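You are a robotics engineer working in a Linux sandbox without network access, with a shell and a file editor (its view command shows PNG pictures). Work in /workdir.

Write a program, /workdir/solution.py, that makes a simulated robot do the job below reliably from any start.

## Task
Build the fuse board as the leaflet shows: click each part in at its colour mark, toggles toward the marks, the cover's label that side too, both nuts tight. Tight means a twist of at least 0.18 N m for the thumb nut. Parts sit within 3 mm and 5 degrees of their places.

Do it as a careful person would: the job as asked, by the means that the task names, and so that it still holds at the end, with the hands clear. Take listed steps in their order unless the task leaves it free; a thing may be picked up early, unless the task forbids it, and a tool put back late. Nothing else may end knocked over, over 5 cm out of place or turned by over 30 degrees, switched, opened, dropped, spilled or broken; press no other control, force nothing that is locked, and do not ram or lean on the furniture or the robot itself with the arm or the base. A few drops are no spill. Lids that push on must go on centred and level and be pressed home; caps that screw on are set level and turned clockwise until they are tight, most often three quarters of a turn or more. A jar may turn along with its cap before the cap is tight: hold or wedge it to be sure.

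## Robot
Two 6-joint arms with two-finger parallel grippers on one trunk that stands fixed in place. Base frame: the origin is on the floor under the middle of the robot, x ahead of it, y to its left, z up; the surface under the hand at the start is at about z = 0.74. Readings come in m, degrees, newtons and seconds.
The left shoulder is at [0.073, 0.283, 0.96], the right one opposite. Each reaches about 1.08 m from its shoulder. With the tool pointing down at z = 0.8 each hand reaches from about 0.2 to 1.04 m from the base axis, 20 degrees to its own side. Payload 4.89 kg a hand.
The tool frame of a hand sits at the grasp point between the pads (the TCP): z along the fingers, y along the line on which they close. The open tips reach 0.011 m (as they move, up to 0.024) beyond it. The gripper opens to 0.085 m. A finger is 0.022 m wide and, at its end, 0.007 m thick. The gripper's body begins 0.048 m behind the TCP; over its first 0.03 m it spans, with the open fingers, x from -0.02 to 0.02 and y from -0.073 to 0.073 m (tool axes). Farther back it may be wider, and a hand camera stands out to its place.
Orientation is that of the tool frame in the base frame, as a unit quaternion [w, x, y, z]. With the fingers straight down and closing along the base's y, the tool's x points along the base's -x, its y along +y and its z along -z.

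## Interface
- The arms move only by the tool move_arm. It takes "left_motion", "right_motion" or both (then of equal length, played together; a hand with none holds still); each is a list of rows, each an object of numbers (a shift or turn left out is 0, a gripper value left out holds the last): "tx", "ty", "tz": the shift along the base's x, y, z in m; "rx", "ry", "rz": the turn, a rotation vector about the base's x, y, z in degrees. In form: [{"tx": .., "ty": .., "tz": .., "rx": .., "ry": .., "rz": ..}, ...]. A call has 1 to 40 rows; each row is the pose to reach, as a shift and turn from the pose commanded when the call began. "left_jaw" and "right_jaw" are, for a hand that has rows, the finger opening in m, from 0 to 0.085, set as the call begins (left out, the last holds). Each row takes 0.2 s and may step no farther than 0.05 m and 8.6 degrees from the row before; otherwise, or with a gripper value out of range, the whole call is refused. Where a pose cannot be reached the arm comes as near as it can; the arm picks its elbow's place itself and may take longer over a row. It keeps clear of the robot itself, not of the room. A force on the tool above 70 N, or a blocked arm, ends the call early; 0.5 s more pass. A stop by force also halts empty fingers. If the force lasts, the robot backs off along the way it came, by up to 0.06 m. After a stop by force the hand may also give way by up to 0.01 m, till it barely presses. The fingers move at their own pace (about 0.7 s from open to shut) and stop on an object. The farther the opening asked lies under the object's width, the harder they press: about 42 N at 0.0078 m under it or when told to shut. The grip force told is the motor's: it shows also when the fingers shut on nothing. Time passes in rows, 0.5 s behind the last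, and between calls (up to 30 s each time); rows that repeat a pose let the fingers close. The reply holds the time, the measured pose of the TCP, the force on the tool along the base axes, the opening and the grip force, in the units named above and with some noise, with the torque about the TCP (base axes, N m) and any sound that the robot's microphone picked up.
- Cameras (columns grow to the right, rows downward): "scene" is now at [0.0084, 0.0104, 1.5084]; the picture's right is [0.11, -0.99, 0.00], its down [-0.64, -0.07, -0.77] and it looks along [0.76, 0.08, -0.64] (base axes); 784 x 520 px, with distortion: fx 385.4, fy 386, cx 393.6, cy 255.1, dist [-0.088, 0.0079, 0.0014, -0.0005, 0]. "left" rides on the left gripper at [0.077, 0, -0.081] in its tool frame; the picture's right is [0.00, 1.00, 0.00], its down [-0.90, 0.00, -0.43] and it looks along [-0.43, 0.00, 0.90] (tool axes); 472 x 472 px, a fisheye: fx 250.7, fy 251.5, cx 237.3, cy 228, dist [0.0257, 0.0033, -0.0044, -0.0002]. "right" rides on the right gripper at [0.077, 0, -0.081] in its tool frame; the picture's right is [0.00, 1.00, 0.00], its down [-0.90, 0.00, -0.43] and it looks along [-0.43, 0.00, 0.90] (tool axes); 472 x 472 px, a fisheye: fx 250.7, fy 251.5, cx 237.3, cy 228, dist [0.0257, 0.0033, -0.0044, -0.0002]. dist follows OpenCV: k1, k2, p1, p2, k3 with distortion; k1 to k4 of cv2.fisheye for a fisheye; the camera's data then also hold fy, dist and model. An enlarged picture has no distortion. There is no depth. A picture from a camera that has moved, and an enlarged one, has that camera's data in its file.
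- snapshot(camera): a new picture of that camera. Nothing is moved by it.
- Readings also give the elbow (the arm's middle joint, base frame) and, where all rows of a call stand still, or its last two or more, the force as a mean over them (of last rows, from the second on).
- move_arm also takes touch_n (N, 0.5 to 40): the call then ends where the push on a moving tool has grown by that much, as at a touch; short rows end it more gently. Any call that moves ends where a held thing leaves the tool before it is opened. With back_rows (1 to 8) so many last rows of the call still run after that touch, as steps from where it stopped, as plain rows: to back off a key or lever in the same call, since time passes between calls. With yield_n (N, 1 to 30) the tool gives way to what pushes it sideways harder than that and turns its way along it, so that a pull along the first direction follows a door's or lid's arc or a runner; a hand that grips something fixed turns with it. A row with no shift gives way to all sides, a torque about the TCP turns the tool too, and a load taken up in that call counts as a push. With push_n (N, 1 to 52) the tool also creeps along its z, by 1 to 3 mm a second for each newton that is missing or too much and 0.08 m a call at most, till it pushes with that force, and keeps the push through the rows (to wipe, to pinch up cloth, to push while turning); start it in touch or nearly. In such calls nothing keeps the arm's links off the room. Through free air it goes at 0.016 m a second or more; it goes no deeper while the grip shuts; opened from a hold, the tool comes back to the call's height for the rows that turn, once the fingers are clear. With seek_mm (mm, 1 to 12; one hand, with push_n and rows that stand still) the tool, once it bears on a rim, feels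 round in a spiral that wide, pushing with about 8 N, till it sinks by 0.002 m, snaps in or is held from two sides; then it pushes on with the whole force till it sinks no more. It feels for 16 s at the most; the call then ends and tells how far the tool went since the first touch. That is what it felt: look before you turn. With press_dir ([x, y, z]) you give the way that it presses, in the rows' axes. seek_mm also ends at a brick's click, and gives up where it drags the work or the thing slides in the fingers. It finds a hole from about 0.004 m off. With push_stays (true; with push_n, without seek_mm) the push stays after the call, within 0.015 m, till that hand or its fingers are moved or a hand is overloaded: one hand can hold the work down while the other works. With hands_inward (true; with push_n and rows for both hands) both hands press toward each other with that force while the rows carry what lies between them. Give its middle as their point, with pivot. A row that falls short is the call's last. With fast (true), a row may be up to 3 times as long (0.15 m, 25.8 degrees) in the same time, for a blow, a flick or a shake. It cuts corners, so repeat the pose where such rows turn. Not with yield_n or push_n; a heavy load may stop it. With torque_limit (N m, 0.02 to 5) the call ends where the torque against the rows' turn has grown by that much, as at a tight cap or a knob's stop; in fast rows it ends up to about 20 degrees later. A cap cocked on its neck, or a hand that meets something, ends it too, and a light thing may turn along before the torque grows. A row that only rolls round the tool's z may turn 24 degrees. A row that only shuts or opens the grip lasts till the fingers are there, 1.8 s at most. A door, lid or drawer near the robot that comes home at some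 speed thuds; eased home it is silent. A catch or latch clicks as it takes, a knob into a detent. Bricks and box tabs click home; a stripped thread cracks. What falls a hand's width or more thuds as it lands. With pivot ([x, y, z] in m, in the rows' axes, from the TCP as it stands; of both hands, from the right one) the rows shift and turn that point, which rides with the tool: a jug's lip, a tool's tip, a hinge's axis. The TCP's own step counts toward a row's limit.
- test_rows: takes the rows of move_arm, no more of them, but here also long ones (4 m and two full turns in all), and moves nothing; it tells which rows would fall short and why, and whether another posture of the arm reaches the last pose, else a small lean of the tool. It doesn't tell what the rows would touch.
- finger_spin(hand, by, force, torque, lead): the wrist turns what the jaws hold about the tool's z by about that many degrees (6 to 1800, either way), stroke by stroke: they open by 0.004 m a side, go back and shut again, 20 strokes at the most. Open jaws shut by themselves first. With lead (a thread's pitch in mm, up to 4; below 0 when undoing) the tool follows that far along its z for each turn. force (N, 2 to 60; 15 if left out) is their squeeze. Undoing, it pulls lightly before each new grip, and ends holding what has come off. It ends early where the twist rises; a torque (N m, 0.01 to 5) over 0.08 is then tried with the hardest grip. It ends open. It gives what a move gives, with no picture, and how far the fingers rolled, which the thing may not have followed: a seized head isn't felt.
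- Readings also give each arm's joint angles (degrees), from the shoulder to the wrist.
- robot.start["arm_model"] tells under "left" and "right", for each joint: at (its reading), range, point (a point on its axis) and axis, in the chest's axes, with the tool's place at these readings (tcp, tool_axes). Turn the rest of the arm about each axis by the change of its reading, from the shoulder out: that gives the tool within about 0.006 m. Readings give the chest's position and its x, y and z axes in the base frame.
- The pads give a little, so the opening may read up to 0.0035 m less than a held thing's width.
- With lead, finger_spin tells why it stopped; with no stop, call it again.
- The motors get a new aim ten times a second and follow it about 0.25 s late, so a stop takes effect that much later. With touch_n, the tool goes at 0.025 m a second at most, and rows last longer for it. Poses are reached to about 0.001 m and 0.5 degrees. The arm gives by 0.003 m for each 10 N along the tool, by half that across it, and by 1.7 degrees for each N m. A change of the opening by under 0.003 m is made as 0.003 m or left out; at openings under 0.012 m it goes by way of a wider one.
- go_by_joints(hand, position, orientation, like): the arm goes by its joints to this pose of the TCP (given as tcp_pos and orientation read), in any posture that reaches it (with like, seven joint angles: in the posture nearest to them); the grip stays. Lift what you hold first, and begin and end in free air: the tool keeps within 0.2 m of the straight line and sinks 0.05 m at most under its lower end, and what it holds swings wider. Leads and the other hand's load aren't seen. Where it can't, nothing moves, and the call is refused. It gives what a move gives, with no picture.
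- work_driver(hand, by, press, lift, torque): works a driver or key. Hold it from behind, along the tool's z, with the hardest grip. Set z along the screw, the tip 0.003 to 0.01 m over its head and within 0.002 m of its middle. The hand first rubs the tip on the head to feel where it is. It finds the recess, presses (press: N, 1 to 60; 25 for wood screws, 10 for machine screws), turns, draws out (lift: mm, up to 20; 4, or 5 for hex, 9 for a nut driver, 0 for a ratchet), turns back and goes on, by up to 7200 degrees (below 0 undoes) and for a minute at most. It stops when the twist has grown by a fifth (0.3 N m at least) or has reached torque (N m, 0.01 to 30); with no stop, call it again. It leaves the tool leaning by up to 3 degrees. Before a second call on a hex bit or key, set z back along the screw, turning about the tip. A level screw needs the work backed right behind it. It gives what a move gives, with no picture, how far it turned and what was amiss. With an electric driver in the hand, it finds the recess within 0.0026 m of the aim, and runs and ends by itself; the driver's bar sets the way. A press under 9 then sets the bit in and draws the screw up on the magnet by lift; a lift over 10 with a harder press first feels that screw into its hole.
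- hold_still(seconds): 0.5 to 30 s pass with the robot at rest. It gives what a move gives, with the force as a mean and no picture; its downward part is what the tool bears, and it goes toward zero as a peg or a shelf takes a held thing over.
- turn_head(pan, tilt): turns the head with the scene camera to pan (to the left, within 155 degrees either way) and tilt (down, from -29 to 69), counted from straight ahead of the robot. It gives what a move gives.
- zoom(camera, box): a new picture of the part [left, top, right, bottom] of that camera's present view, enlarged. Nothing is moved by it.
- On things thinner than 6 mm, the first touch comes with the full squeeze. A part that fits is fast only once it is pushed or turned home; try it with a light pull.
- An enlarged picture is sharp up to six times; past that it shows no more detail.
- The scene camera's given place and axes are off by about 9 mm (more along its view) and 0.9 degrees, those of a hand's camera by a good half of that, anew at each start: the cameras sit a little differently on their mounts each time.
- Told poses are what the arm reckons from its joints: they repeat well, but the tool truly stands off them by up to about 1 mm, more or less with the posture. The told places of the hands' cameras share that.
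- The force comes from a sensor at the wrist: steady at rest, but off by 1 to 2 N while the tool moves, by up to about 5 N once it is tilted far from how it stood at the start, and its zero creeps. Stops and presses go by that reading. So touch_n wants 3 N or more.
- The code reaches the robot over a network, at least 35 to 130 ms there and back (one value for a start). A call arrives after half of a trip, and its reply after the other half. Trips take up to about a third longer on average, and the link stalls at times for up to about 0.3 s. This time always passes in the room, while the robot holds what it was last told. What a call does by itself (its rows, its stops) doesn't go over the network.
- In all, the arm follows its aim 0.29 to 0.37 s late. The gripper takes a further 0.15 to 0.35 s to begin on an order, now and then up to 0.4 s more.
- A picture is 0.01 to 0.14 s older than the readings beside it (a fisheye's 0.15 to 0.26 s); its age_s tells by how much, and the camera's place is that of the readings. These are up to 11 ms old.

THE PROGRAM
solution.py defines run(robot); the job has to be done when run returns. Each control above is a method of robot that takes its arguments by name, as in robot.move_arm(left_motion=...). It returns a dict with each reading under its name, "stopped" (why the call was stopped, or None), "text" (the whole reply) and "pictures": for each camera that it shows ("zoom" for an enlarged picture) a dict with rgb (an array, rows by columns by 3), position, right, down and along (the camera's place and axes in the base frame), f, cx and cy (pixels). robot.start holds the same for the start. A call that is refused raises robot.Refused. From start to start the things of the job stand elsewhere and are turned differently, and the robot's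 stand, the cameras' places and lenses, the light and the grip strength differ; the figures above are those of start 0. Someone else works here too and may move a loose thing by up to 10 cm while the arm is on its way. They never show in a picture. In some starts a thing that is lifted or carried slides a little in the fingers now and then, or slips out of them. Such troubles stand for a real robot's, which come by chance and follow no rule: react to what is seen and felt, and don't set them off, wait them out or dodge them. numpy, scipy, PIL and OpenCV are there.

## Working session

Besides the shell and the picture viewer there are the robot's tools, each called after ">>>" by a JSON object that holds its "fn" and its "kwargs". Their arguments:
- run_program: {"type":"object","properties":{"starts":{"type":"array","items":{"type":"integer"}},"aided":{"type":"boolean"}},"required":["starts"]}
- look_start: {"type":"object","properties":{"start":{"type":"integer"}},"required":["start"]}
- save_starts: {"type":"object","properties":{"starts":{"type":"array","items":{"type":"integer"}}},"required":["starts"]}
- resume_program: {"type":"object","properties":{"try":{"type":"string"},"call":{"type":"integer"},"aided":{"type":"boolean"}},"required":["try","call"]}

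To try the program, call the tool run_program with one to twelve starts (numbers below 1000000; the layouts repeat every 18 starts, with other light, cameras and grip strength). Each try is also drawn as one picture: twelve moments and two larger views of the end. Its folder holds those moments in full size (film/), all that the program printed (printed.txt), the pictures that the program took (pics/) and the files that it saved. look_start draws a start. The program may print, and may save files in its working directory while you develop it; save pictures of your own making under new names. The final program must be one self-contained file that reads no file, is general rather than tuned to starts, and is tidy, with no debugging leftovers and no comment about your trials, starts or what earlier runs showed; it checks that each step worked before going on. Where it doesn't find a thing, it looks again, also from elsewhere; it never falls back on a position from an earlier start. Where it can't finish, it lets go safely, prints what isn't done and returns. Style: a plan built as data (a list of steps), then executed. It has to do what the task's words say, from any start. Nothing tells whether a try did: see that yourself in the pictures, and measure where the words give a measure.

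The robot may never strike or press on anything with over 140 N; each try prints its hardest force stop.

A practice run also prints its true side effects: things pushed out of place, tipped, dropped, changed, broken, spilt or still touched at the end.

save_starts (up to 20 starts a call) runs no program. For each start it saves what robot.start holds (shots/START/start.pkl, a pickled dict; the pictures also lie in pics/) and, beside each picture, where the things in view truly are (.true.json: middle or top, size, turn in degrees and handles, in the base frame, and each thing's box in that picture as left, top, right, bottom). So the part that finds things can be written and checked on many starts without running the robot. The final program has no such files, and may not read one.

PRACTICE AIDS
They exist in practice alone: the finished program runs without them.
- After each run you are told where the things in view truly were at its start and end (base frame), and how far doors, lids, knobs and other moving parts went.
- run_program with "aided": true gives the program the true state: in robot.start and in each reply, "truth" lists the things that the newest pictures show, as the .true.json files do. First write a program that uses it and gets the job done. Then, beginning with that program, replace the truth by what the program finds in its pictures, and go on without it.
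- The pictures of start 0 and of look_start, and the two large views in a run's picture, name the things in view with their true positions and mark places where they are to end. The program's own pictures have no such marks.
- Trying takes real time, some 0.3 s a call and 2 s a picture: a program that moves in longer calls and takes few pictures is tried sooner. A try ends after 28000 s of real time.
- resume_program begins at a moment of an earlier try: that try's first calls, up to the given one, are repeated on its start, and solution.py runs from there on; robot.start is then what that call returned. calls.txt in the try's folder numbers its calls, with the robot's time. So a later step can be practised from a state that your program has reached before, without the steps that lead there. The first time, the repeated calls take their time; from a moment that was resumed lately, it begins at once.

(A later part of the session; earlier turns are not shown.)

```bash
cd /workdir && sed -n 420,860p solution.py
```

```text
    """One of COLOURS for each pixel of a picture that is scaled so that lit white is 1."""
    hue, saturation, value = cv2.split(cv2.cvtColor(np.ascontiguousarray(rgb, np.float32), cv2.COLOR_RGB2HSV))
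    labels = np.where(value > 0.58, WHITE, GREY).astype(np.uint8)
    cool = (hue > 190) & (hue < 250)
    labels[cool & (saturation > 0.13)] = TABLE
    labels[(value < 0.1) | ((value < 0.24) & (labels != TABLE))] = BLACK
    strong = (saturation > 0.36) & (saturation * value > np.maximum(0.05, 0.18 - 0.18 * saturation))
    for low, high, colour in ((0, 11, RED), (335, 360, RED), (11, 34, ORANGE), (34, 70, YELLOW), (80, 175, GREEN)):
        labels[strong & (hue >= low) & (hue <= high)] = colour
    labels[cool & (saturation > 0.44) & (saturation * value > 0.25 - 0.2 * saturation)] = BLUE
    labels[strong & (abs(hue - 300) < 20)] = HIDDEN
    return labels


class Camera:
    """What is learnt of a camera: how it truly sits on its mount, and how it renders white."""

    def __init__(self, name):
        self.name, self.mount, self.white = name, np.eye(4), None


class View:
    """An enlarged (pinhole) picture. `blinds` are boxes known to hide what lies behind them."""

    def __init__(self, picture, camera, blinds=None):
        self.rgb = cv2.GaussianBlur(np.asarray(picture["rgb"], np.float32), (0, 0), 0.8)
        self.told, self.camera = told_camera_pose(picture), camera
        self.f, self.centre = picture["f"], np.array([picture["cx"], picture["cy"]]) - 0.4
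        self.size = np.array(self.rgb.shape[1::-1])
        self.blinds = Boxes.join([]) if blinds is None else blinds

    def behind(self, boxes):
        """The same view with more blinds."""
        view = copy.copy(self)
        view.blinds = Boxes.join([self.blinds, boxes])
        return view

    @property
    def T(self):
        return self.told @ self.camera.mount

    @property
    def eye(self):
        return self.T[:3, 3]

    def project(self, points):
        local = apply(inv(self.T), points)
        return self.centre + self.f * local[..., :2] / np.maximum(local[..., 2:], 1e-4)

    def shows(self, points, border=1.0):
        """Which points (n, 3) lie in the picture and before the blinds."""
        pixels = self.project(points)
        shown = ((pixels >= border) & (pixels <= self.size - 1 - border)).all(1)
        shown[shown] = self.blinds.nearest(self.eye, points[shown] - self.eye) > 1
        return shown

    def sample(self, pixels):
        """Colours at a grid (n, m, 2) of pixels, scaled so that lit white is 1."""
        pixels = pixels.astype(np.float32)
        rgb = cv2.remap(self.rgb, pixels[..., 0], pixels[..., 1], cv2.INTER_LINEAR, borderValue=NO_PICTURE)
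        return rgb / self.camera.white

    def labels(self, points):
        """The colours seen at a grid (n, m, 3) of points."""
        return colour_labels(self.sample(self.project(points)))


def stitch(tiles):
    """One picture from enlarged pictures that a camera took without moving."""
    f = np.median([tile["f"] for tile in tiles])
    low = np.min([-np.array([t["cx"], t["cy"]]) / t["f"] for t in tiles], 0)
    high = np.max([(np.shape(t["rgb"])[1::-1] - np.array([t["cx"], t["cy"]])) / t["f"] for t in tiles], 0)
    size, centre = np.int32((high - low) * f), -low * f
    rgb = np.full((size[1], size[0], 3), NO_PICTURE, np.uint8)
    for tile in sorted(tiles, key=lambda t: t["f"]):
        scale = f / tile["f"]
        offset = centre - 0.4 - scale * (np.array([tile["cx"], tile["cy"]]) - 0.4)
        cv2.warpAffine(np.ascontiguousarray(tile["rgb"], np.uint8), np.c_[scale * np.eye(2), offset], rgb.shape[1::-1],
                       rgb, cv2.INTER_LINEAR, cv2.BORDER_TRANSPARENT)
    return dict(tiles[0], rgb=rgb, f=f, cx=centre[0], cy=centre[1])


def raw_pixels(lens, points):
    """Where points (in a camera's frame) lie in its plain, distorted picture."""
    angle = np.arctan2(np.linalg.norm(points[:, :2], axis=1), points[:, 2])
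    k = lens["dist"]
    if len(k) == 4:
        radius = angle * np.polyval([k[3], k[2], k[1], k[0], 1], angle ** 2)
    else:
        radius = np.tan(angle) * np.polyval([k[4], k[1], k[0], 1], np.tan(angle) ** 2)
    return unit(points[:, :2]) * radius[:, None] * lens["f"] + (lens["cx"], lens["cy"])


def told_camera_pose(picture):
    u, _, vt = np.linalg.svd(np.array([picture[k] for k in ("right", "down", "along")], float).T)
    return pose(picture["position"], u @ vt)


# ---------------------------------------------------------------- fitting a shape to the edges in pictures

# Edge points (in the thing's frame), the pixels where they were found, the picture's normals there,
# their weights (per pixel of miss, in metres) and how many points were looked for.
Matches = namedtuple("Matches", "view point pixel normal weight index sought")


def match_edges(shape, T, view, span):
    """Look for the visible edges of the thing at T, up to `span` metres to either side."""
    e, eye = shape.edges, apply(inv(T), view.eye)
    distance = np.linalg.norm(eye - e.point, axis=1)
    sight = (eye - e.point) / distance[:, None]
    facing = dots(e.faces, sight[:, None])
    scale = view.f / apply(inv(view.T) @ T, shape.middle)[2]
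    reach = float(np.clip(span * scale, 2, 30))
    wide = (facing * e.depths * scale > 1.2 * reach + 1) & (facing > 0.1)
    crease = ~e.flat & (facing > 0).all(1)
    usable = np.where(e.flat, facing[:, 0] > 0.25, wide.any(1)) & (abs(dots(e.way, sight)) < 0.95)
    usable &= (e.colour != BLACK) | ((e.faces @ T[2, :3]).min(1) > -0.7)      # black is lost in its own shadow

    # A rounded edge shows its outline a little inside the corner.
    corner = e.faces.sum(1)
    side = unit(np.cross(e.way, sight))
    out = np.where((e.flat | (facing[:, 0] > facing[:, 1]))[:, None], e.faces[:, 1], e.faces[:, 0])
    side *= np.sign(dots(side, out))[:, None]
    bulge = np.where((crease & wide.all(1))[:, None], unit(corner), side)
    point = e.point + np.where(e.flat[:, None], 0, e.rounding[:, None] * (bulge - corner))

    k = np.nonzero(usable)[0]
    probe = e.point[k] + 0.3 * MM * np.where(e.flat[k, None], e.faces[k, 0], corner[k])
    k = k[shape.solid.nearest(eye, probe - eye) > 1]
    k = k[view.shows(apply(T, point[k]), reach + 3)]
    if not len(k):
        return Matches(view, point[k], np.zeros((0, 2)), np.zeros((0, 2)), np.zeros(0), k, k)
    pixel = view.project(apply(T, point[k]))
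    along = unit(view.project(apply(T, point[k] + MM * e.way[k])) - pixel)
    normal = along[:, ::-1] * (-1, 1)
    normal *= np.sign(dots(normal, view.project(apply(T, point[k] + MM * side[k])) - pixel))[:, None]

    steps = np.arange(-reach - 3, reach + 3.01, 0.5)
    line = pixel[:, None] + steps[:, None] * normal[:, None]
    rgb = sum(view.sample(line + o * along[:, None]) for o in (-1.5, 0, 1.5)) / 3
    slope = np.linalg.norm(rgb[:, 7:-5] - rgb[:, 5:-7], axis=2)
    steps = steps[6:-6]
    inside = LIKENESS[e.colour[k, None], colour_labels(rgb)[:, :-12]] > 0
    score = slope * np.where(inside, 1, 0.3) * np.exp(-0.5 * (steps / reach) ** 2)
    score[:, 1:-1] *= (slope[:, 1:-1] >= slope[:, :-2]) & (slope[:, 1:-1] >= slope[:, 2:])
    best = score[:, 1:-1].argmax(1) + 1
    rows = np.arange(len(k))
    near = np.clip(best[:, None] + np.arange(-3, 4), 0, len(steps) - 1)
    peak = np.maximum(slope[rows[:, None], near] - 0.6 * slope[rows, best][:, None], 0) + 1e-9
    pixel = pixel + normal * ((peak * steps[near]).sum(1) / peak.sum(1))[:, None]
    weight = np.where(crease & wide.all(1), 0.5, 1)[k] / scale
    found = score[rows, best] > 0.015
    return Matches(view, point[k][found], pixel[found], normal[found], weight[found], k[found], k)


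def misses(m, T):
    """How far (m) the matched edge points of the thing at T lie from where they were found."""
    return dots(m.view.project(apply(T, m.point)) - m.pixel, m.normal) * m.weight


# How far a thing may lie off a guess: shifts (m) and turns (radians) along three axes.
ON_TABLE = np.array([0.01, 0.01, 0.0005, 0.004, 0.004, 0.2])
ON_BOARD = np.array([0.002, 0.002, 0.0005, 0.002, 0.002, 0.003])
IN_FINGERS = np.array([0.002, 0.0005, 0.002, 0.004, 0.03, 0.004])
ANYHOW = np.array([0.01, 0.01, 0.01, 0.2, 0.2, 0.2])
EDGE_NOISE = 0.0005

Fit = namedtuple("Fit", "T support count")


def fit(shape, guess, views, spans, loose, axes=None):
    """Refine a pose on the edges in the views, searching over ever smaller spans (mm).

    `support` is the share of the `count` visible edge points that were found where they belong.
    """
    pivot, x, T = pose(apply(guess, shape.middle), axes), np.zeros(6), guess
    for span in spans:
        found = [match_edges(shape, T, view, span * MM) for view in views]
        for _ in range(4):
            miss = np.concatenate([misses(m, T) for m in found])
            slopes = np.concatenate([miss_slopes(m, T, pivot) for m in found])
            weight = 1 / (1 + (miss / (0.3 * span * MM)) ** 2) / EDGE_NOISE ** 2
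            x = x - np.linalg.solve(slopes.T * weight @ slopes + np.diag(loose ** -2),
                                    slopes.T @ (weight * miss) + x / loose ** 2)
            T = pivot @ twist(x) @ inv(pivot) @ guess
    near = sum((abs(misses(m, T)) < np.maximum(0.8 * m.weight, 0.3 * MM)).sum() for m in found)
    count = sum(len(m.sought) for m in found)
    return Fit(T, near / max(count, 1), count)


def miss_slopes(m, T, pivot):
    """How the misses change with shifts along, and turns about, the axes of `pivot`."""
    points, camera = apply(T, m.point), m.view.T
    local = apply(inv(camera), points)
    across = np.c_[m.normal, -dots(m.normal, local[:, :2]) / local[:, 2]] * (m.view.f * m.weight / local[:, 2])[:, None]
    across = across @ camera[:3, :3].T
    return np.c_[across @ pivot[:3, :3], np.cross(points - pivot[:3, 3], across) @ pivot[:3, :3]]


def calibrate(shape, sightings, guess, loose, noise=EDGE_NOISE):
    """Find the mount of one camera, and the pose of a thing, from pairs of a view and the pose it seems to show."""
    camera, x = sightings[0][0].camera, np.zeros(12)
    spread = np.r_[loose, [0.007] * 3, [0.012] * 3]

    def settle(x):
        camera.mount = twist(x[6:] * spread[6:])
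        return guess @ twist(x[:6] * spread[:6])

    def residuals(x):
        T = settle(x)
        miss = np.concatenate([misses(m, T) for m in found])
        return np.r_[np.sign(miss) * np.sqrt(np.log1p((miss / scale) ** 2)) * scale / noise, x]

    found = [match_edges(shape, T, view, MM) for view, T in sightings]
    for scale in (0.05, 0.5 * MM, 0.3 * MM):
        x = least_squares(residuals, x, max_nfev=12).x
        T = settle(x)
        found = [match_edges(shape, T, view, 1.2 * MM) for view, _ in sightings]
    return fit(shape, T, [view for view, _ in sightings], (1,), loose)


# ---------------------------------------------------------------- finding a shape by its colours

def sight_grid(view, centre, radius, count):
    """Rays from the eye through a square grid round `centre`, and the labels seen along them."""
    ahead = unit(centre - view.eye)
    side = unit(np.cross(ahead, view.T[:3, 1]))
    steps = np.linspace(-radius, radius, count)
    points = centre + steps[:, None, None] * np.cross(ahead, side) + steps[None, :, None] * side
    return (points - view.eye).reshape(-1, 3), view.labels(points)


# How well a thing's colours agree with a picture (-1 to 1), the share of it that is in sight, and
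# the pixels' labels where it should show each of its colours.
Agreement = namedtuple("Agreement", "match shown labels")


def colour_match(shape, T, *views):
    pairs = []
    for view in views:
        rays, labels = sight_grid(view, apply(T, shape.middle), 1.15 * shape.radius, 90)
        expected, depth = shape.colours_seen(T, view.eye, rays)
        body = expected >= 0
        in_sight = depth[body] < view.blinds.nearest(view.eye, rays[body])
        pairs.append((expected[body], np.where(in_sight, labels.ravel()[body], HIDDEN)))
    expected, labels = np.concatenate(pairs, 1)
    shown = labels != HIDDEN
    return Agreement(LIKENESS[expected, labels].sum() / max(shown.sum(), 1), shown.sum() / max(len(shown), 1),
                     {colour: labels[shown & (expected == colour)] for colour in set(shape.colours)})


Spot = namedtuple("Spot", "worth match T")


def spot(shape, stances, view, place, margin):
    """Find the thing within `margin` of a place on a level surface, in one of some stances.

    A stance is a pose with the thing's middle over the origin. `worth` is the area (m2) that it explains.
    """
    cell = shape.radius / 17
    half, extra = 20, int(np.ceil(margin / cell))
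    centre = place + Z * np.mean([apply(T, shape.middle)[2] for T in stances])
    rays, labels = sight_grid(view, centre, (half + extra) * cell, 2 * (half + extra) + 1)
    labels[(view.blinds.nearest(view.eye, rays) < 1).reshape(labels.shape)] = HIDDEN
    rays = rays.reshape(*labels.shape, 3)
    inner = rays[extra:len(rays) - extra, extra:len(rays) - extra].reshape(-1, 3)
    evidence = {c: LIKENESS[c][labels] for c in set(shape.colours)}
    own = (np.max(list(evidence.values()), 0) > 0.5).astype(np.float32)
    best = Spot(-np.inf, -1, None)
    for stance in stances:
        middle = apply(stance, shape.middle)
        T = shift(*(centre - middle)) @ stance
        expected = shape.colours_seen(T, view.eye, inner)[0].reshape(2 * half + 1, -1)
        body = (expected >= 0).astype(np.float32)
        score = sum(cv2.matchTemplate(e, (expected == c).astype(np.float32), cv2.TM_CCORR) for c, e in evidence.items())
        score -= 0.3 * cv2.matchTemplate(own, cv2.dilate(body, np.ones((5, 5))) - body, cv2.TM_CCORR)
        row, column = np.unravel_index(score.argmax(), score.shape)
        if score[row, column] * cell ** 2 > best.worth:
            ray = rays[row + half, column + half]
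            found = view.eye + ray * (place[2] + middle[2] - view.eye[2]) / ray[2]
            best = Spot(score[row, column] * cell ** 2, score[row, column] / body.sum(), shift(*(found - middle)) @ stance)
    return best


def turned_about(rests, step):
    return [turn(Z, angle) @ rest for rest in rests for angle in np.arange(0, 360, step)]


def stance_of(shape, T, height):
    """The pose T brought over the origin, from a surface at that height."""
    return shift(*-(apply(T, shape.middle) * (1, 1, 0) + height * Z)) @ T


def spot_finely(shape, guess, view, height, margin=0.01):
    """As `spot`, close to a guess on a surface at that height."""
    stances = [turn(Z, angle) @ stance_of(shape, guess, height) for angle in range(-9, 10, 3)]
    return spot(shape, stances, view, np.r_[apply(guess, shape.middle)[:2], height], margin)


class Plan:
    """A view redrawn as seen from above, for things that lie at the height z."""

    def __init__(self, view, low, high, z, cell):
        xs, ys = (np.arange(low[k], high[k], cell) for k in (0, 1))
        self.points = np.stack(np.broadcast_arrays(xs[:, None], ys[None], z), 2)
        self.cell, self.labels = cell, view.labels(self.points)
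        for corners in view.blinds.corners().reshape(-1, 8, 3):
            if (apply(inv(view.T), corners)[:, 2] > 0.02).any() and corners[:, 2].min() < view.eye[2] - 0.02:
                drop = np.minimum(corners[:, 2:] - view.eye[2], -0.002)
                shadow = (view.eye + (corners - view.eye) * (z - view.eye[2]) / drop)[:, :2]
                hull = cv2.convexHull(np.int32(np.clip((shadow - low[:2])[:, ::-1] / cell, -3e4, 3e4)))
                cv2.fillConvexPoly(self.labels, hull, HIDDEN)

    def blobs(self, colour, least):
        """The points of each patch of that colour with at least that area (m2), the largest first."""
        mask = (LIKENESS[colour] > 0.5)[self.labels].astype(np.uint8)
        mask = cv2.morphologyEx(mask, cv2.MORPH_OPEN, np.ones((3, 3)))
        _, index, stats, _ = cv2.connectedComponentsWithStats(mask)
        areas = stats[:, cv2.CC_STAT_AREA] * self.cell ** 2
        return [self.points[index == k] for k in np.argsort(-areas) if k > 0 and areas[k] > least]


# ---------------------------------------------------------------- the arms

DOWN = pose(axes=np.diag([-1.0, 1.0, -1.0]))
HAND_CAMERA = pose((0.077, 0, -0.081), np.array([(0, 1, 0), (-0.9024, 0, -0.4308), (-0.4308, 0, 0.9024)]).T)
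WIDEST = 0.085


def tip_reach(opening):
    """How far the finger tips reach beyond the TCP: the fingers swing on links."""
    return np.sqrt(0.05715 ** 2 - (opening / 2 - 0.005) ** 2) - 0.0328


@functools.lru_cache(256)
def gripper_boxes(opening):
    """The gripper in its tool frame; the first two boxes are the pads."""
    g, tip = opening / 2 / MM, tip_reach(opening) / MM
    finger = [(11, g, g + 7, tip - 37.5, tip), (7, g + 7, g + 13.5, tip - 37.5, tip - 6),
              (15, g, g + 31, tip - 60, tip - 37.5), (19.5, g / 2, g + 12, -84, tip - 55),
              (14, g + 12, max(g + 33, 66), -93, tip - 55)]
    spans = [(-x, x, s * y0, s * y1, z0, z1) for x, y0, y1, z0, z1 in finger for s in (-1, 1)]
    return Boxes.from_mm(spans + [(-20, 20, -42, 42, -100, -48), (-38, 38, -38, 38, -190, -100),
                                  (-53, -28, -19, 19, -118, -81), (35, 97, -17, 17, -125, -75)])


class Arm:
    """Kinematics of one arm, elbow up. Joints: pan, shoulder, elbow and the three of the wrist."""

    def __init__(self, model, chest):
        point, axis = np.array(model["point"]), np.array(model["axis"])
        self.side = np.sign(axis[0][2])
        self.base = point[0] + chest
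        self.upper, self.fore = (np.linalg.norm(np.cross(point[b] - point[a], axis[1])) for a, b in ((1, 3), (3, 4)))
        self.aside = (point[5] - point[0]) @ axis[1]
        self.wrist = abs((point[6] - point[5]) @ axis[5])
        self.tool = abs((np.array(model["tcp"]) - point[5]) @ axis[6])
        self.limits = np.delete(np.array(model["range"]), 2, 0) + (2, -2)
        self.limits[0, 1] = 58          # short of the trunk,
        self.limits[2, 0] = 14          # of a straight elbow,
        self.limits[4] = 25, 147        # and of the wrist's dead point and housing

    def _frames(self, q):
        pan = shift(*self.base) @ turn(Z, self.side * q[0])
        upper = pan @ turn(Y, q[1])
        fore = upper @ shift(z=self.upper) @ turn(Y, q[2])
        wrist = fore @ shift(z=self.fore) @ turn(Y, -q[3])
        tool = (wrist @ shift(self.wrist, self.aside) @ turn(X, -self.side * (q[4] - 90))
                @ turn(Z, -self.side * q[5]) @ DOWN @ shift(z=self.tool))
        return upper, fore, wrist, tool

    def tool_pose(self, q):
        return self._frames(q)[3]

    def solve(self, T, offsets):
        """For the tool at T, shifted by each offset: the joint angles, and the degrees left to their nearest limit."""
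        x, y, z = (T[:3, 3] + offsets - self.tool * T[:3, 2] - self.base).T
        radius = np.hypot(x, y)
        pan = np.arctan2(y, x) - np.arcsin(self.aside / np.maximum(radius, abs(self.aside)))
        c, s, axes = np.cos(pan), np.sin(pan), (T @ DOWN)[:3, :3]
        across = np.outer(axes[1], c) - np.outer(axes[0], s)
        pitch = np.arctan2(axes[0, 2] * c + axes[1, 2] * s, axes[2, 2])
        lean, roll = np.arcsin(np.clip(-across[2], -1, 1)), np.arctan2(across[0], across[1])
        out, up = x * c + y * s - self.wrist * np.cos(pitch), z + self.wrist * np.sin(pitch)
        cosine = np.clip((out ** 2 + up ** 2 - self.upper ** 2 - self.fore ** 2) / (2 * self.upper * self.fore), -1, 1)
        elbow = np.arccos(cosine)
        shoulder = np.arctan2(out, up) - np.arctan2(self.fore * np.sin(elbow), self.upper + self.fore * cosine)
        q = np.degrees([self.side * pan, shoulder, elbow, shoulder + elbow - pitch,
                        np.pi / 2 - self.side * lean, -self.side * roll]).T
        slack = np.minimum(q - self.limits[:, 0], self.limits[:, 1] - q).min(1)
        return q, np.where(radius > abs(self.aside) + 0.1, slack, -1)

    def joints(self, T):
        """The joint angles that put the tool at T, or None."""
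        q, slack = self.solve(T, np.zeros((1, 3)))
        return q[0] if slack[0] > 0 else None

    def links(self, q):
        """Boxes round the arm's links, from the wrist inward."""
        upper, fore, wrist, tool = self._frames(q)
        s, aside = self.side, self.aside / MM
        return Boxes.join([
            Boxes.from_mm([(-40, 40, -40, 40, -self.tool / MM - 58, -190)]).at(tool),
            Boxes.from_mm([(-58, self.wrist / MM, aside - 40, aside + 40, -40, 40),
                           (-42, 42, -50 * s, aside, -42, 42)]).at(wrist),
            Boxes.from_mm([(-45, 45, -38 * s, 52 * s, 0, self.fore / MM)]).at(fore),
            Boxes.from_mm([(-60, 60, 0, 210 * s, -60, self.upper / MM + 60)]).at(upper)])


# ---------------------------------------------------------------- the robot's readings, pictures and moves

ROW_KEYS, ROW_SHIFT, ROW_TURN = ("tx", "ty", "tz", "rx", "ry", "rz"), 0.048, 8.4


def spaced(start, poses, step=ROW_SHIFT):
    """Rows from `start` along a path of poses, as long as the robot allows them."""
    def length(A, B):
        distance, angle = apart(A, B)
        return max(distance / step, angle / ROW_TURN)

    fine = [start]
    for goal in poses:
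        origin, count = fine[-1], int(4 * length(fine[-1], goal)) + 1
        fine += [between(origin, goal, (k + 1) / count) for k in range(count)]
    rows = [start]
    for here, following in zip(fine, fine[1:]):
        if length(rows[-1], following) > 1:
            rows.append(here)
    return rows[1:] + fine[-1:]


class Rig:
    def __init__(self, robot):
        self.robot, self.state = robot, dict(robot.start)
        self.arms = {hand: Arm(robot.start["arm_model"][hand], np.array(robot.start["chest position"])) for hand in HANDS}
        self.lenses = dict(robot.start["pictures"])
        self.cameras = {name: Camera(name) for name in self.lenses}
        self.perch = {hand: inv(self.tool(hand)) @ told_camera_pose(self.lenses[hand]) for hand in HANDS}
        self.signs = ""         # what was heard, and why calls were stopped, since a part last popped out

    def call(self, control, **arguments):
```

```bash
cd /workdir && sed -n 860,1270p solution.py
```

```text
    def call(self, control, **arguments):
        try:
            reply = getattr(self.robot, control)(**arguments)
        except self.robot.Refused as refusal:
            raise Setback(f"{control} was refused: {refusal}") from refusal
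        self.state.update(reply)
        self.signs = f"{self.signs} {reply.get('heard') or ''} {reply.get('stopped') or ''}".rpartition("pop")[2]
        return reply

    def tool(self, hand):
        w, x, y, z = self.state[hand + "_orientation"]
        return pose(self.state[hand + "_tcp_pos"], Rotation.from_quat([x, y, z, w]).as_matrix())

    def joints(self, hand):
        return np.delete(self.state[hand + "_joint angles"], 2)

    def opening(self, hand):
        return self.state[hand + "_opening"]

    def force(self, hand):
        return np.array(self.state[hand + "_ft_force"])

    def body(self, hand):
        return Boxes.join([gripper_boxes(self.opening(hand)).at(self.tool(hand)), self.arms[hand].links(self.joints(hand))])

    def follow(self, hand, poses, step=ROW_SHIFT, rest=1, **options):
        """Take the tool along a path and let it rest there for some rows; returns why it was stopped, or None."""
        base = self.tool(hand)
        rows = spaced(base, poses, step)
        rows += rows[-1:] * rest
        while rows:
            batch = list(itertools.takewhile(lambda T: apart(base, T)[1] < 170, rows[:40]))
            motion = [np.r_[T[:3, 3] - base[:3, 3], np.degrees(rotvec(T @ inv(base)))] for T in batch]
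            motion = [dict(zip(ROW_KEYS, row.round(5).tolist())) for row in motion]
            stopped = self.call("move_arm", **{hand + "_motion": motion}, **options)["stopped"]
            if stopped:
                return stopped
            base, rows = batch[-1], rows[len(batch):]
        return None

    def move(self, hand, poses, within=0.002, **options):
        """As `follow`, where anything but arriving is a setback."""
        for way in (poses, poses[-1:], poses[-1:]):
            stopped = self.follow(hand, way, **options)
            distance, angle = apart(self.tool(hand), poses[-1])
            if stopped or distance > 0.02:
                break
            if distance < within and angle < 0.5 + within / MM / 2:
                return
        if stopped or distance > 0.004 or angle > 2.5:
            raise Setback(f"the {hand} hand did not arrive ({stopped or 'out of reach'})")

    def set_jaws(self, hand, opening):
        self.follow(hand, [self.tool(hand)], rest=0, **{hand + "_jaw": float(np.clip(opening, 0, WIDEST))})

    def press(self, hand, force, **options):
        """Push straight down with that force."""
        return self.follow(hand, [self.tool(hand)], rest=8, push_n=force, press_dir=[0, 0, -1], **options)

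    def turn_head(self, pan, tilt):
        self.call("turn_head", pan=float(pan), tilt=float(tilt))
        self.lenses["scene"] = self.call("snapshot", camera="scene")["pictures"]["scene"]

    def camera_pose(self, name):
        told = self.tool(name) @ self.perch[name] if name in HANDS else told_camera_pose(self.lenses[name])
        return told @ self.cameras[name].mount

    def look(self, name, points=None, detail=np.inf):
        """A view of some points (or of all there is), with about `detail` metres to a pixel."""
        lens = self.lenses[name]
        size = np.array(np.shape(lens["rgb"])[1::-1])
        low, high, f = -0.55 * size / lens["f"], 0.55 * size / lens["f"], 0
        if points is not None:
            local = apply(inv(self.camera_pose(name)), points)
            flat = np.clip(local[:, :2] / np.maximum(local[:, 2:], 0.01), low, high)
            low, high = flat.min(0) - 0.02, flat.max(0) + 0.02
            f = min(np.linalg.norm(local.mean(0)) / detail, 5 * lens["f"])
        counts = np.maximum(np.ceil((high - low) * f / size - 0.25), 1).astype(int)
        half = 0.52 * size * ((high - low) / counts / size).max()
        tiles = []
        for index in itertools.product(*map(range, counts)):
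            centre = low + (high - low) * (np.array(index) + 0.5) / counts
            grid = np.stack(np.meshgrid(*np.linspace(centre - half, centre + half, 5).T, [1], indexing="ij"), 3)
            u, v = raw_pixels(lens, grid.reshape(-1, 3)).T.reshape(2, 5, 5)
            first = np.clip((u[0].max(), v[:, 0].max()), 0, size - 12)
            last = np.clip((u[-1].min() + 1, v[:, -1].min() + 1), first + 12, size)
            tiles.append(self.call("zoom", camera=name, box=np.r_[first, last].astype(int).tolist())["pictures"]["zoom"])
        return View(stitch(tiles), self.cameras[name], Boxes.join(self.body(hand) for hand in HANDS))

    def path(self, hand, start, goal, carried, obstacles):
        """A free way between two poses that is nowhere lower than its ends, or None.

        The tool turns as it does when the joints go straight there; `carried` is what rides with it.
        """
        arm = self.arms[hand]
        first, last = arm.solve(start, np.zeros((1, 3)))[0][0], arm.joints(goal)
        if last is None:
            return None
        count = int(max(abs(last - first).max() / 6, apart(start, goal)[0] / 0.03)) + 2
        floor = min(carried.at(T).lowest() for T in (start, goal))
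        for hump, pull in ((0, 0), (0.06, 0), (0.03, 0.1), (0.15, 0.1), (0.1, 0.25), (0.3, 0.25)):
            poses = []
            for share in np.arange(1, count) / count:
                T = arm.tool_pose(first + share * (last - first))
                bulge = np.sin(np.pi * share) ** 0.7 * (hump * Z + pull * unit((arm.base - T[:3, 3]) * (1, 1, 0)))
                for position in (between(start, goal, share)[:3, 3], T[:3, 3]):
                    there = pose(position + bulge, T[:3, :3])
                    there = raised(there, max(0, floor - carried.at(there).lowest()))
                    q = arm.joints(there)
                    if q is not None and Boxes.join([carried.at(there), arm.links(q)]).clears(obstacles):
                        poses.append(there)
                        break
                else:
                    break
            else:
                return poses + [goal]
        return None


# ---------------------------------------------------------------- what stands on the table

def guess_white(view):
    rgb = view.rgb.reshape(-1, 3)
    dimmest = rgb.min(1)
    return np.median(rgb[dimmest >= np.percentile(dimmest, 98.5)], 0)


def board_white(view, board):
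    """The colour of the board's floor round its marks."""
    xs = np.arange(-90, 91, 3) * MM
    floor = np.stack(np.broadcast_arrays(xs[None], np.array([[-38], [-34], [-61]]) * MM, FLOOR * MM), 2)
    rgb = (view.sample(view.project(apply(board, floor))) * view.camera.white).reshape(-1, 3)
    return np.median(rgb[rgb.sum(1) >= np.percentile(rgb.sum(1), 60)], 0)


class Table:
    """The table's top (a frame in its middle, x away from the robot) and the room round it.

    `backdrop` is so much of the leaflet as can be left out of a picture without losing a part at its foot.
    """

    LEAFLET_WIDTH, LEAFLET_LENGTH, LEAFLET_LEAN = 418, 300, 28

    def __init__(self, view, z):
        patches = Plan(view, (0.1, -1.3), (1.7, 1.3), z, 0.004).blobs(TABLE, 0.2)
        if not patches:
            raise Setback("no table in sight")
        corners = cv2.boxPoints(cv2.minAreaRect(np.float32(patches[0][:, :2])))
        self.T = shift(*corners.mean(0), z) @ turn(Z, (heading(corners[1] - corners[0]) + 45) % 90 - 45)
        self.z, self.half = z, abs(apply(inv(self.T), patches[0])[:, :2]).max(0)
        x, y = self.half / MM
        walls = Boxes.from_mm([(x, x + 300, -y - 300, y + 300, -700, 1500), (-x, x, -y - 400, -y - 120, -700, 1500),
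                               (-x, x, y + 120, y + 400, -700, 1500)])
        self.top = Boxes.from_mm([(5 - x, x - 5, 5 - y, y - 5, -40, 0)]).at(self.T)
        sheet, w = self._leaflet(view), self.LEAFLET_WIDTH / 2
        self.leaflet, self.backdrop = (Boxes.from_mm([(6, 100, -w, w, low, self.LEAFLET_LENGTH)]).at(sheet) for low in (0, 45))
        self.room = Boxes.join([walls.at(self.T), self.leaflet])

    def _leaflet(self, view):
        """The leaflet's frame, found by the outline that has the table's colour outside it and nowhere inside."""
        w, lean = self.LEAFLET_WIDTH / 2, turn(Y, self.LEAFLET_LEAN)
        is_table = colour_labels(view.rgb / view.camera.white) == TABLE

        def outline(by):
            foot = [(0, y, -by) for y in np.linspace(10 - w, w - 10, 20)]
            sides = [(0, sign * (w + by + np.sign(by) * more), up)
                     for sign, more, up in itertools.product((-1, 1), (0, 6, 12), np.linspace(10, 90, 4))]
            return apply(lean, np.array(foot + sides) * MM)

        def count(points, places):
            pixels = np.clip(view.project(apply(self.T, points + places[:, None])).round(), 0, view.size - 1).astype(int)
            return is_table[pixels[..., 1], pixels[..., 0]].sum(1)

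        centre, middle, score = np.array([self.half[0] / 2, 0, 0]), 0, 0
        for step, reach, angles in ((12 * MM, (16, 40), range(-20, 21, 4)), (5 * MM, (10, 10), range(-8, 9, 2)),
                                    (2 * MM, (10, 10), range(-4, 5))):
            places = centre + step * np.array([(i, j, 0) for i in range(-reach[0], reach[0] + 1)
                                               for j in range(-reach[1], reach[1] + 1)])
            band, angles = 1.5 * step / MM + 3, middle + np.array(angles)
            scores = np.array([count(apply(turn(Z, a), outline(band)), places)
                               - 3 * count(apply(turn(Z, a), outline(-band)), places) for a in angles])
            score = scores.max()
            rows, columns = np.nonzero(scores == score)
            middle, centre = np.median(angles[rows]), np.median(places[columns], 0)
        if score < 12:
            raise Setback("no leaflet in sight")
        return self.T @ shift(*centre) @ turn(Z, middle) @ lean

    def inset(self, points):
        """How far inside the table's edges points lie."""
        return (self.half - abs(apply(inv(self.T), points)[..., :2])).min(-1)

    def corners(self):
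        return apply(self.T, [(a * self.half[0], b * self.half[1], 0) for a in (-1, 1) for b in (-1, 1)])

    def plan(self, view, above):
        corners = self.corners()
        plan = Plan(view, corners.min(0), corners.max(0), self.z + above, 0.0015)
        plan.labels[self.inset(plan.points) < 0.004] = HIDDEN
        return plan


def find_board(view, table):
    """The board's pose, from its red mark and the rest of its colours.

    A camera that is not calibrated yet sees it nearer or farther than it is.
    """
    marks = np.array([(x + d * w / 3, -51, FLOOR) for x, w, _ in RAIL_MARKS for d in (-1, 0, 1)]) * MM
    colours = np.repeat([colour for _, _, colour in RAIL_MARKS], 3)
    turns = np.array([turn(Z, angle) @ shift(*-marks[1]) for angle in np.arange(-180, 180, 1.5)])
    bare, fits = copy.copy(view), []
    bare.blinds = table.leaflet
    for blob, error in itertools.product(table.plan(bare, FLOOR * MM).blobs(RED, 120e-6), np.arange(-6, 7) * 0.007):
        poses = shift(*(blob.mean(0) + error * unit(blob.mean(0) - view.eye))) @ turns
        hits = (LIKENESS[colours, view.labels(np.array([apply(T, marks) for T in poses]))] > 0.5).sum(1)
        if hits.max() >= 15:
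            likeliest = poses[hits == hits.max()]
            fits.append(fit(BOARD, likeliest[len(likeliest) // 2], [view], (6, 4, 3, 2, 1.5), ON_TABLE * (1, 1, 20, 5, 5, 1)))
    best = max(fits, key=lambda f: f.support, default=None)
    if best is None or best.support < 0.4:
        raise Setback("no board in sight")
    return best.T


class Thing:
    """A part of some kind at the pose T; `askew` if it does not simply rest on the table."""

    def __init__(self, kind, T, askew=False):
        self.kind, self.T, self.askew = kind, T, askew

    @property
    def middle(self):
        return apply(self.T, self.kind.shape.middle)

    @property
    def boxes(self):
        return (self.kind.shape.hull if self.kind is COVER else self.kind.shape.solid).at(self.T)


Sighting = namedtuple("Sighting", "score thing")


def tells(kind, labels):
    """Whether the labels seen where a part should show its telling colour are of that colour, and of none unlike it."""
    others = np.isin(labels, [colour for colour in (RED, GREEN, BLUE) if LIKENESS[kind.colour, colour] < 0])
    return len(labels) >= 30 and (LIKENESS[kind.colour, labels] > 0.5).mean() > 0.3 and others.mean() < 0.08


def judge(kind, guess, views, spans, loose=ON_TABLE, least=0.45):
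    """Fit a part near a guess, read either way round; it scores up to 1 by its edges and colours."""
    best = Sighting(0, Thing(kind, guess))
    for reading in kind.readings:
        found = fit(kind.shape, guess @ reading, views, spans, loose)
        match, shown, labels = colour_match(kind.shape, found.T, *views)
        score = (found.support + match) / 2
        if found.count >= 20 * len(views) and min(found.support, match, shown) > least and tells(kind, labels[kind.colour]):
            best = max(best, Sighting(score, Thing(kind, found.T)), key=lambda s: s.score)
    return best


def sightings_at(blob, kind, view, table):
    """What a patch of a part's telling colour may be: that part in its two likeliest rests."""
    place, margin = np.r_[blob.mean(0)[:2], table.z], 0.7 * kind.shape.radius + np.ptp(blob, axis=0).max() / 4
    spots = sorted((spot(kind.shape, turned_about([rest], 15), view, place, margin) for rest in kind.rests),
                   key=lambda s: -s.match)
    spans = (12, 7, 4, 2.5, 1.5) if kind is COVER else (4, 2.5, 1.5)
    return [judge(kind, spot_finely(kind.shape, s.T, view, table.z).T, [view], spans)
            for s in spots[:3] if s.match > max(0.3, spots[0].match - 0.2)]


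def find_parts(view, table, wanted, within, doubtful, least_score):
    """Look on the table for parts of the wanted kinds (a list, with repeats).

    What is known already belongs among the view's blinds. A part counts only `within` so far of the point
    under the camera and away from the `doubtful` points; a small one must lie wholly in the picture.
    """
    def promising(blob):
        least = 0.05 if kind is COVER else 0
        return least < np.ptp(blob, axis=0).max() < 6 * kind.shape.radius and np.hypot(*(blob.mean(0) - view.eye)[:2]) < within

    def credible(thing):
        alone = thing.boxes.grown(-3 * MM).clears(Boxes.join([view.blinds, table.leaflet]))
        doubted = any(np.linalg.norm(thing.middle - point) < 0.03 for point in doubtful)
        return alone and not doubted and table.inset(thing.middle) > -0.005

    wanted, found = list(wanted), []
    for kind in [kind for kind in KINDS if kind in wanted]:
        blobs = list(filter(promising, table.plan(view, 0.015).blobs(kind.colour, 100e-6)))
        sightings = [s for blob in blobs[:12] for s in sightings_at(blob, kind, view, table)]
        for score, thing in sorted(sightings, key=lambda s: -s.score):
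            if kind in wanted and score > least_score and credible(thing):
                view = view.behind(thing.boxes.grown(MM))
                if kind is COVER or HIDDEN not in view.labels(thing.boxes.grown(4 * MM).corners()[None]):
                    wanted.remove(kind)
                    found.append(thing)
    return found


def find_moved(shape, T, view):
    """Fit a large thing that stood on the table at T; unless that is convincing, try all round."""
    def refine(guess):
        return fit(shape, guess, [view], (3, 2, 1.2, 0.8), ON_BOARD)

    def best_round(centre, xs, ys, angles):
        guesses = [centre @ shift(x * MM, y * MM) @ turn(Z, a) for x, y, a in itertools.product(xs, ys, angles)]
        fits = sorted((fit(shape, guess, [view], (4, 3), ON_TABLE) for guess in guesses), key=lambda f: -f.support)
        return max((refine(f.T) for f in fits[:4]), key=lambda f: f.support)

    there = refine(T)
    if there.support > 0.68:
        return there
    elsewhere = best_round(T, (-5, 0, 5), (-5, 0, 5), (0,))
    if elsewhere.support < 0.55:
        rough = spot(shape, turned_about([stance_of(shape, T, T[2, 3])], 6), view, T[:3, 3], 0.13).T
        rough = best_round(rough, range(-18, 19, 6), range(-12, 13, 6), (-4, 0, 4))
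        elsewhere = max(elsewhere, best_round(rough.T, range(-20, 21, 5), (-5, 0, 5), (0,)), key=lambda f: f.support)
    return elsewhere if elsewhere.support > there.support + 0.1 and elsewhere.count > there.count / 2 else there


def find_in_fingers(shape, tool, held, view):
    """The pose of a part in the tool's frame, near `held` or slid between the pads; None if it is not there."""
    def refine(guess, spans=(3, 1.8, 1.2, 0.8)):
        return fit(shape, tool @ guess, [view], spans, IN_FINGERS, tool[:3, :3])

    def score(found):
        return found.support + colour_match(shape, found.T, view).match

    def unless_beaten(found, others, margin):
        others = [other for other in others if other.count > 0.7 * found.count]
        return max([found] + others, key=lambda f: score(f) + margin * (f is found))

    found = refine(held, (1.2, 0.8))
    if found.count < 30:
        return held
    found = unless_beaten(found, [refine(held)], 0.1)
    if found.support < 0.65:
        pads = shift(z=0.01)
        guesses = [shift(x, 0, z) @ pads @ turn(Y, angle) @ inv(pads) @ held for x in np.arange(-2, 3) * 0.005
                   for z in np.arange(-2, 4) * 0.005 for angle in (-40, -28, -18, -9, 0, 9, 18, 28, 40)]
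        guesses.sort(key=lambda guess: -colour_match(shape, tool @ guess, view).match)
        nudged = [shift(x, 0, z) @ held for x, z in itertools.product((-0.003, 0, 0.003), repeat=2)]
        found = unless_beaten(found, map(refine, guesses[:8] + nudged), 0.15)
    return inv(tool) @ found.T if found.support > 0.4 else None


# ---------------------------------------------------------------- finding a part that lies anyhow

class Comparison:
    """A view, on a coarse grid, beside what the known boxes would look like in it.

    `gain` tells for each colour and cell how much better that colour explains the picture.
    """

    def __init__(self, view, boxes, colours, stride):
        self.view, self.stride = view, stride
        pixels = np.dstack(np.meshgrid(*(np.arange(0, n, stride) for n in view.size)))
        self.rays = np.dstack([(pixels - view.centre) / view.f, np.ones(pixels.shape[:2])]) @ view.T[:3, :3].T
        known, self.depth = np.full(pixels.shape[:2], HIDDEN), np.full(pixels.shape[:2], np.inf)
        boxes, colours = Boxes.join([boxes, view.blinds]), np.r_[colours, [HIDDEN] * len(view.blinds)]
        for k, corners in enumerate(view.project(boxes.corners()).reshape(-1, 8, 2) / stride):
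            (u0, v0), (u1, v1) = np.clip([corners.min(0), corners.max(0) + 1], 0, 1e4).astype(int)
            window = np.s_[v0:v1, u0:u1]
            depth = boxes[k:k + 1].entries(view.eye, self.rays[window].reshape(-1, 3)).reshape(known[window].shape)
            known[window][depth < self.depth[window]] = colours[k]
            self.depth[window] = np.minimum(self.depth[window], depth)
        self.seen = np.where(known == HIDDEN, HIDDEN, colour_labels(view.sample(pixels)))
        self.seen[[0, -1]] = self.seen[:, [0, -1]] = HIDDEN
        near = np.array([cv2.dilate(np.uint8(known == colour), np.ones((3, 3))) for colour in COLOURS])
        likeness = LIKENESS[:, self.seen]
        self.gain = likeness - np.where(near, likeness, -1).max(0)

    def news(self, colour):
        """Where that colour is seen and was not expected."""
        return cv2.morphologyEx(np.uint8((self.seen == colour) & (self.gain[colour] > 0.2)), cv2.MORPH_OPEN, np.ones((3, 3)))

    def patches(self, colour, least):
        """The place of each unexpected patch of that colour with at least that area (m2), the largest first."""
        count, index = cv2.connectedComponents(self.news(colour))
        areas = [((self.depth[index == k] * self.stride / self.view.f) ** 2).sum() for k in range(1, count)]
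        return [self.view.eye + (self.rays[index == k] * (self.depth[index == k, None] - 0.015)).mean(0)
                for k in np.argsort(areas)[::-1] + 1 if areas[k - 1] > least]

    def cells(self, points):
        """The row and column of points, and whether they lie before what is known."""
        local = apply(inv(self.view.T), points)
        depth = np.maximum(local[..., 2], 1e-4)
        u, v = (np.clip((self.view.centre[k] + self.view.f * local[..., k] / depth) / self.stride + 0.5,
                        0, self.depth.shape[1 - k] - 1).astype(int) for k in (0, 1))
        return v, u, depth < self.depth[v, u] + 0.003


class Relief:
    """How high the known boxes reach round a place."""

    def __init__(self, boxes, place, reach):
        self.low, self.cell = place[:2] - reach, reach / 150
        self.heights = np.zeros((301, 301), np.float32)
        for corners in sorted(boxes.corners().reshape(-1, 8, 3), key=lambda c: c[:, 2].max()):
            outline = cv2.convexHull(np.int32((corners[:, :2] - self.low) / self.cell))
            cv2.fillConvexPoly(self.heights, outline, float(corners[:, 2].max()))
        self.heights = cv2.erode(self.heights, np.ones((3, 3)))

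    def clearance(self, points):
        cells = np.clip((points[..., :2] - self.low) / self.cell, 0, 300).astype(int)
        return points[..., 2] - self.heights[cells[..., 1], cells[..., 0]]


def poses_explaining(kind, comparisons, relief, place, rests, tilt):
    """Poses of a part near a place that best explain what is unexpected in some views, by a random search.

    It starts from some rests of the part, tilted by about so many radians.
```

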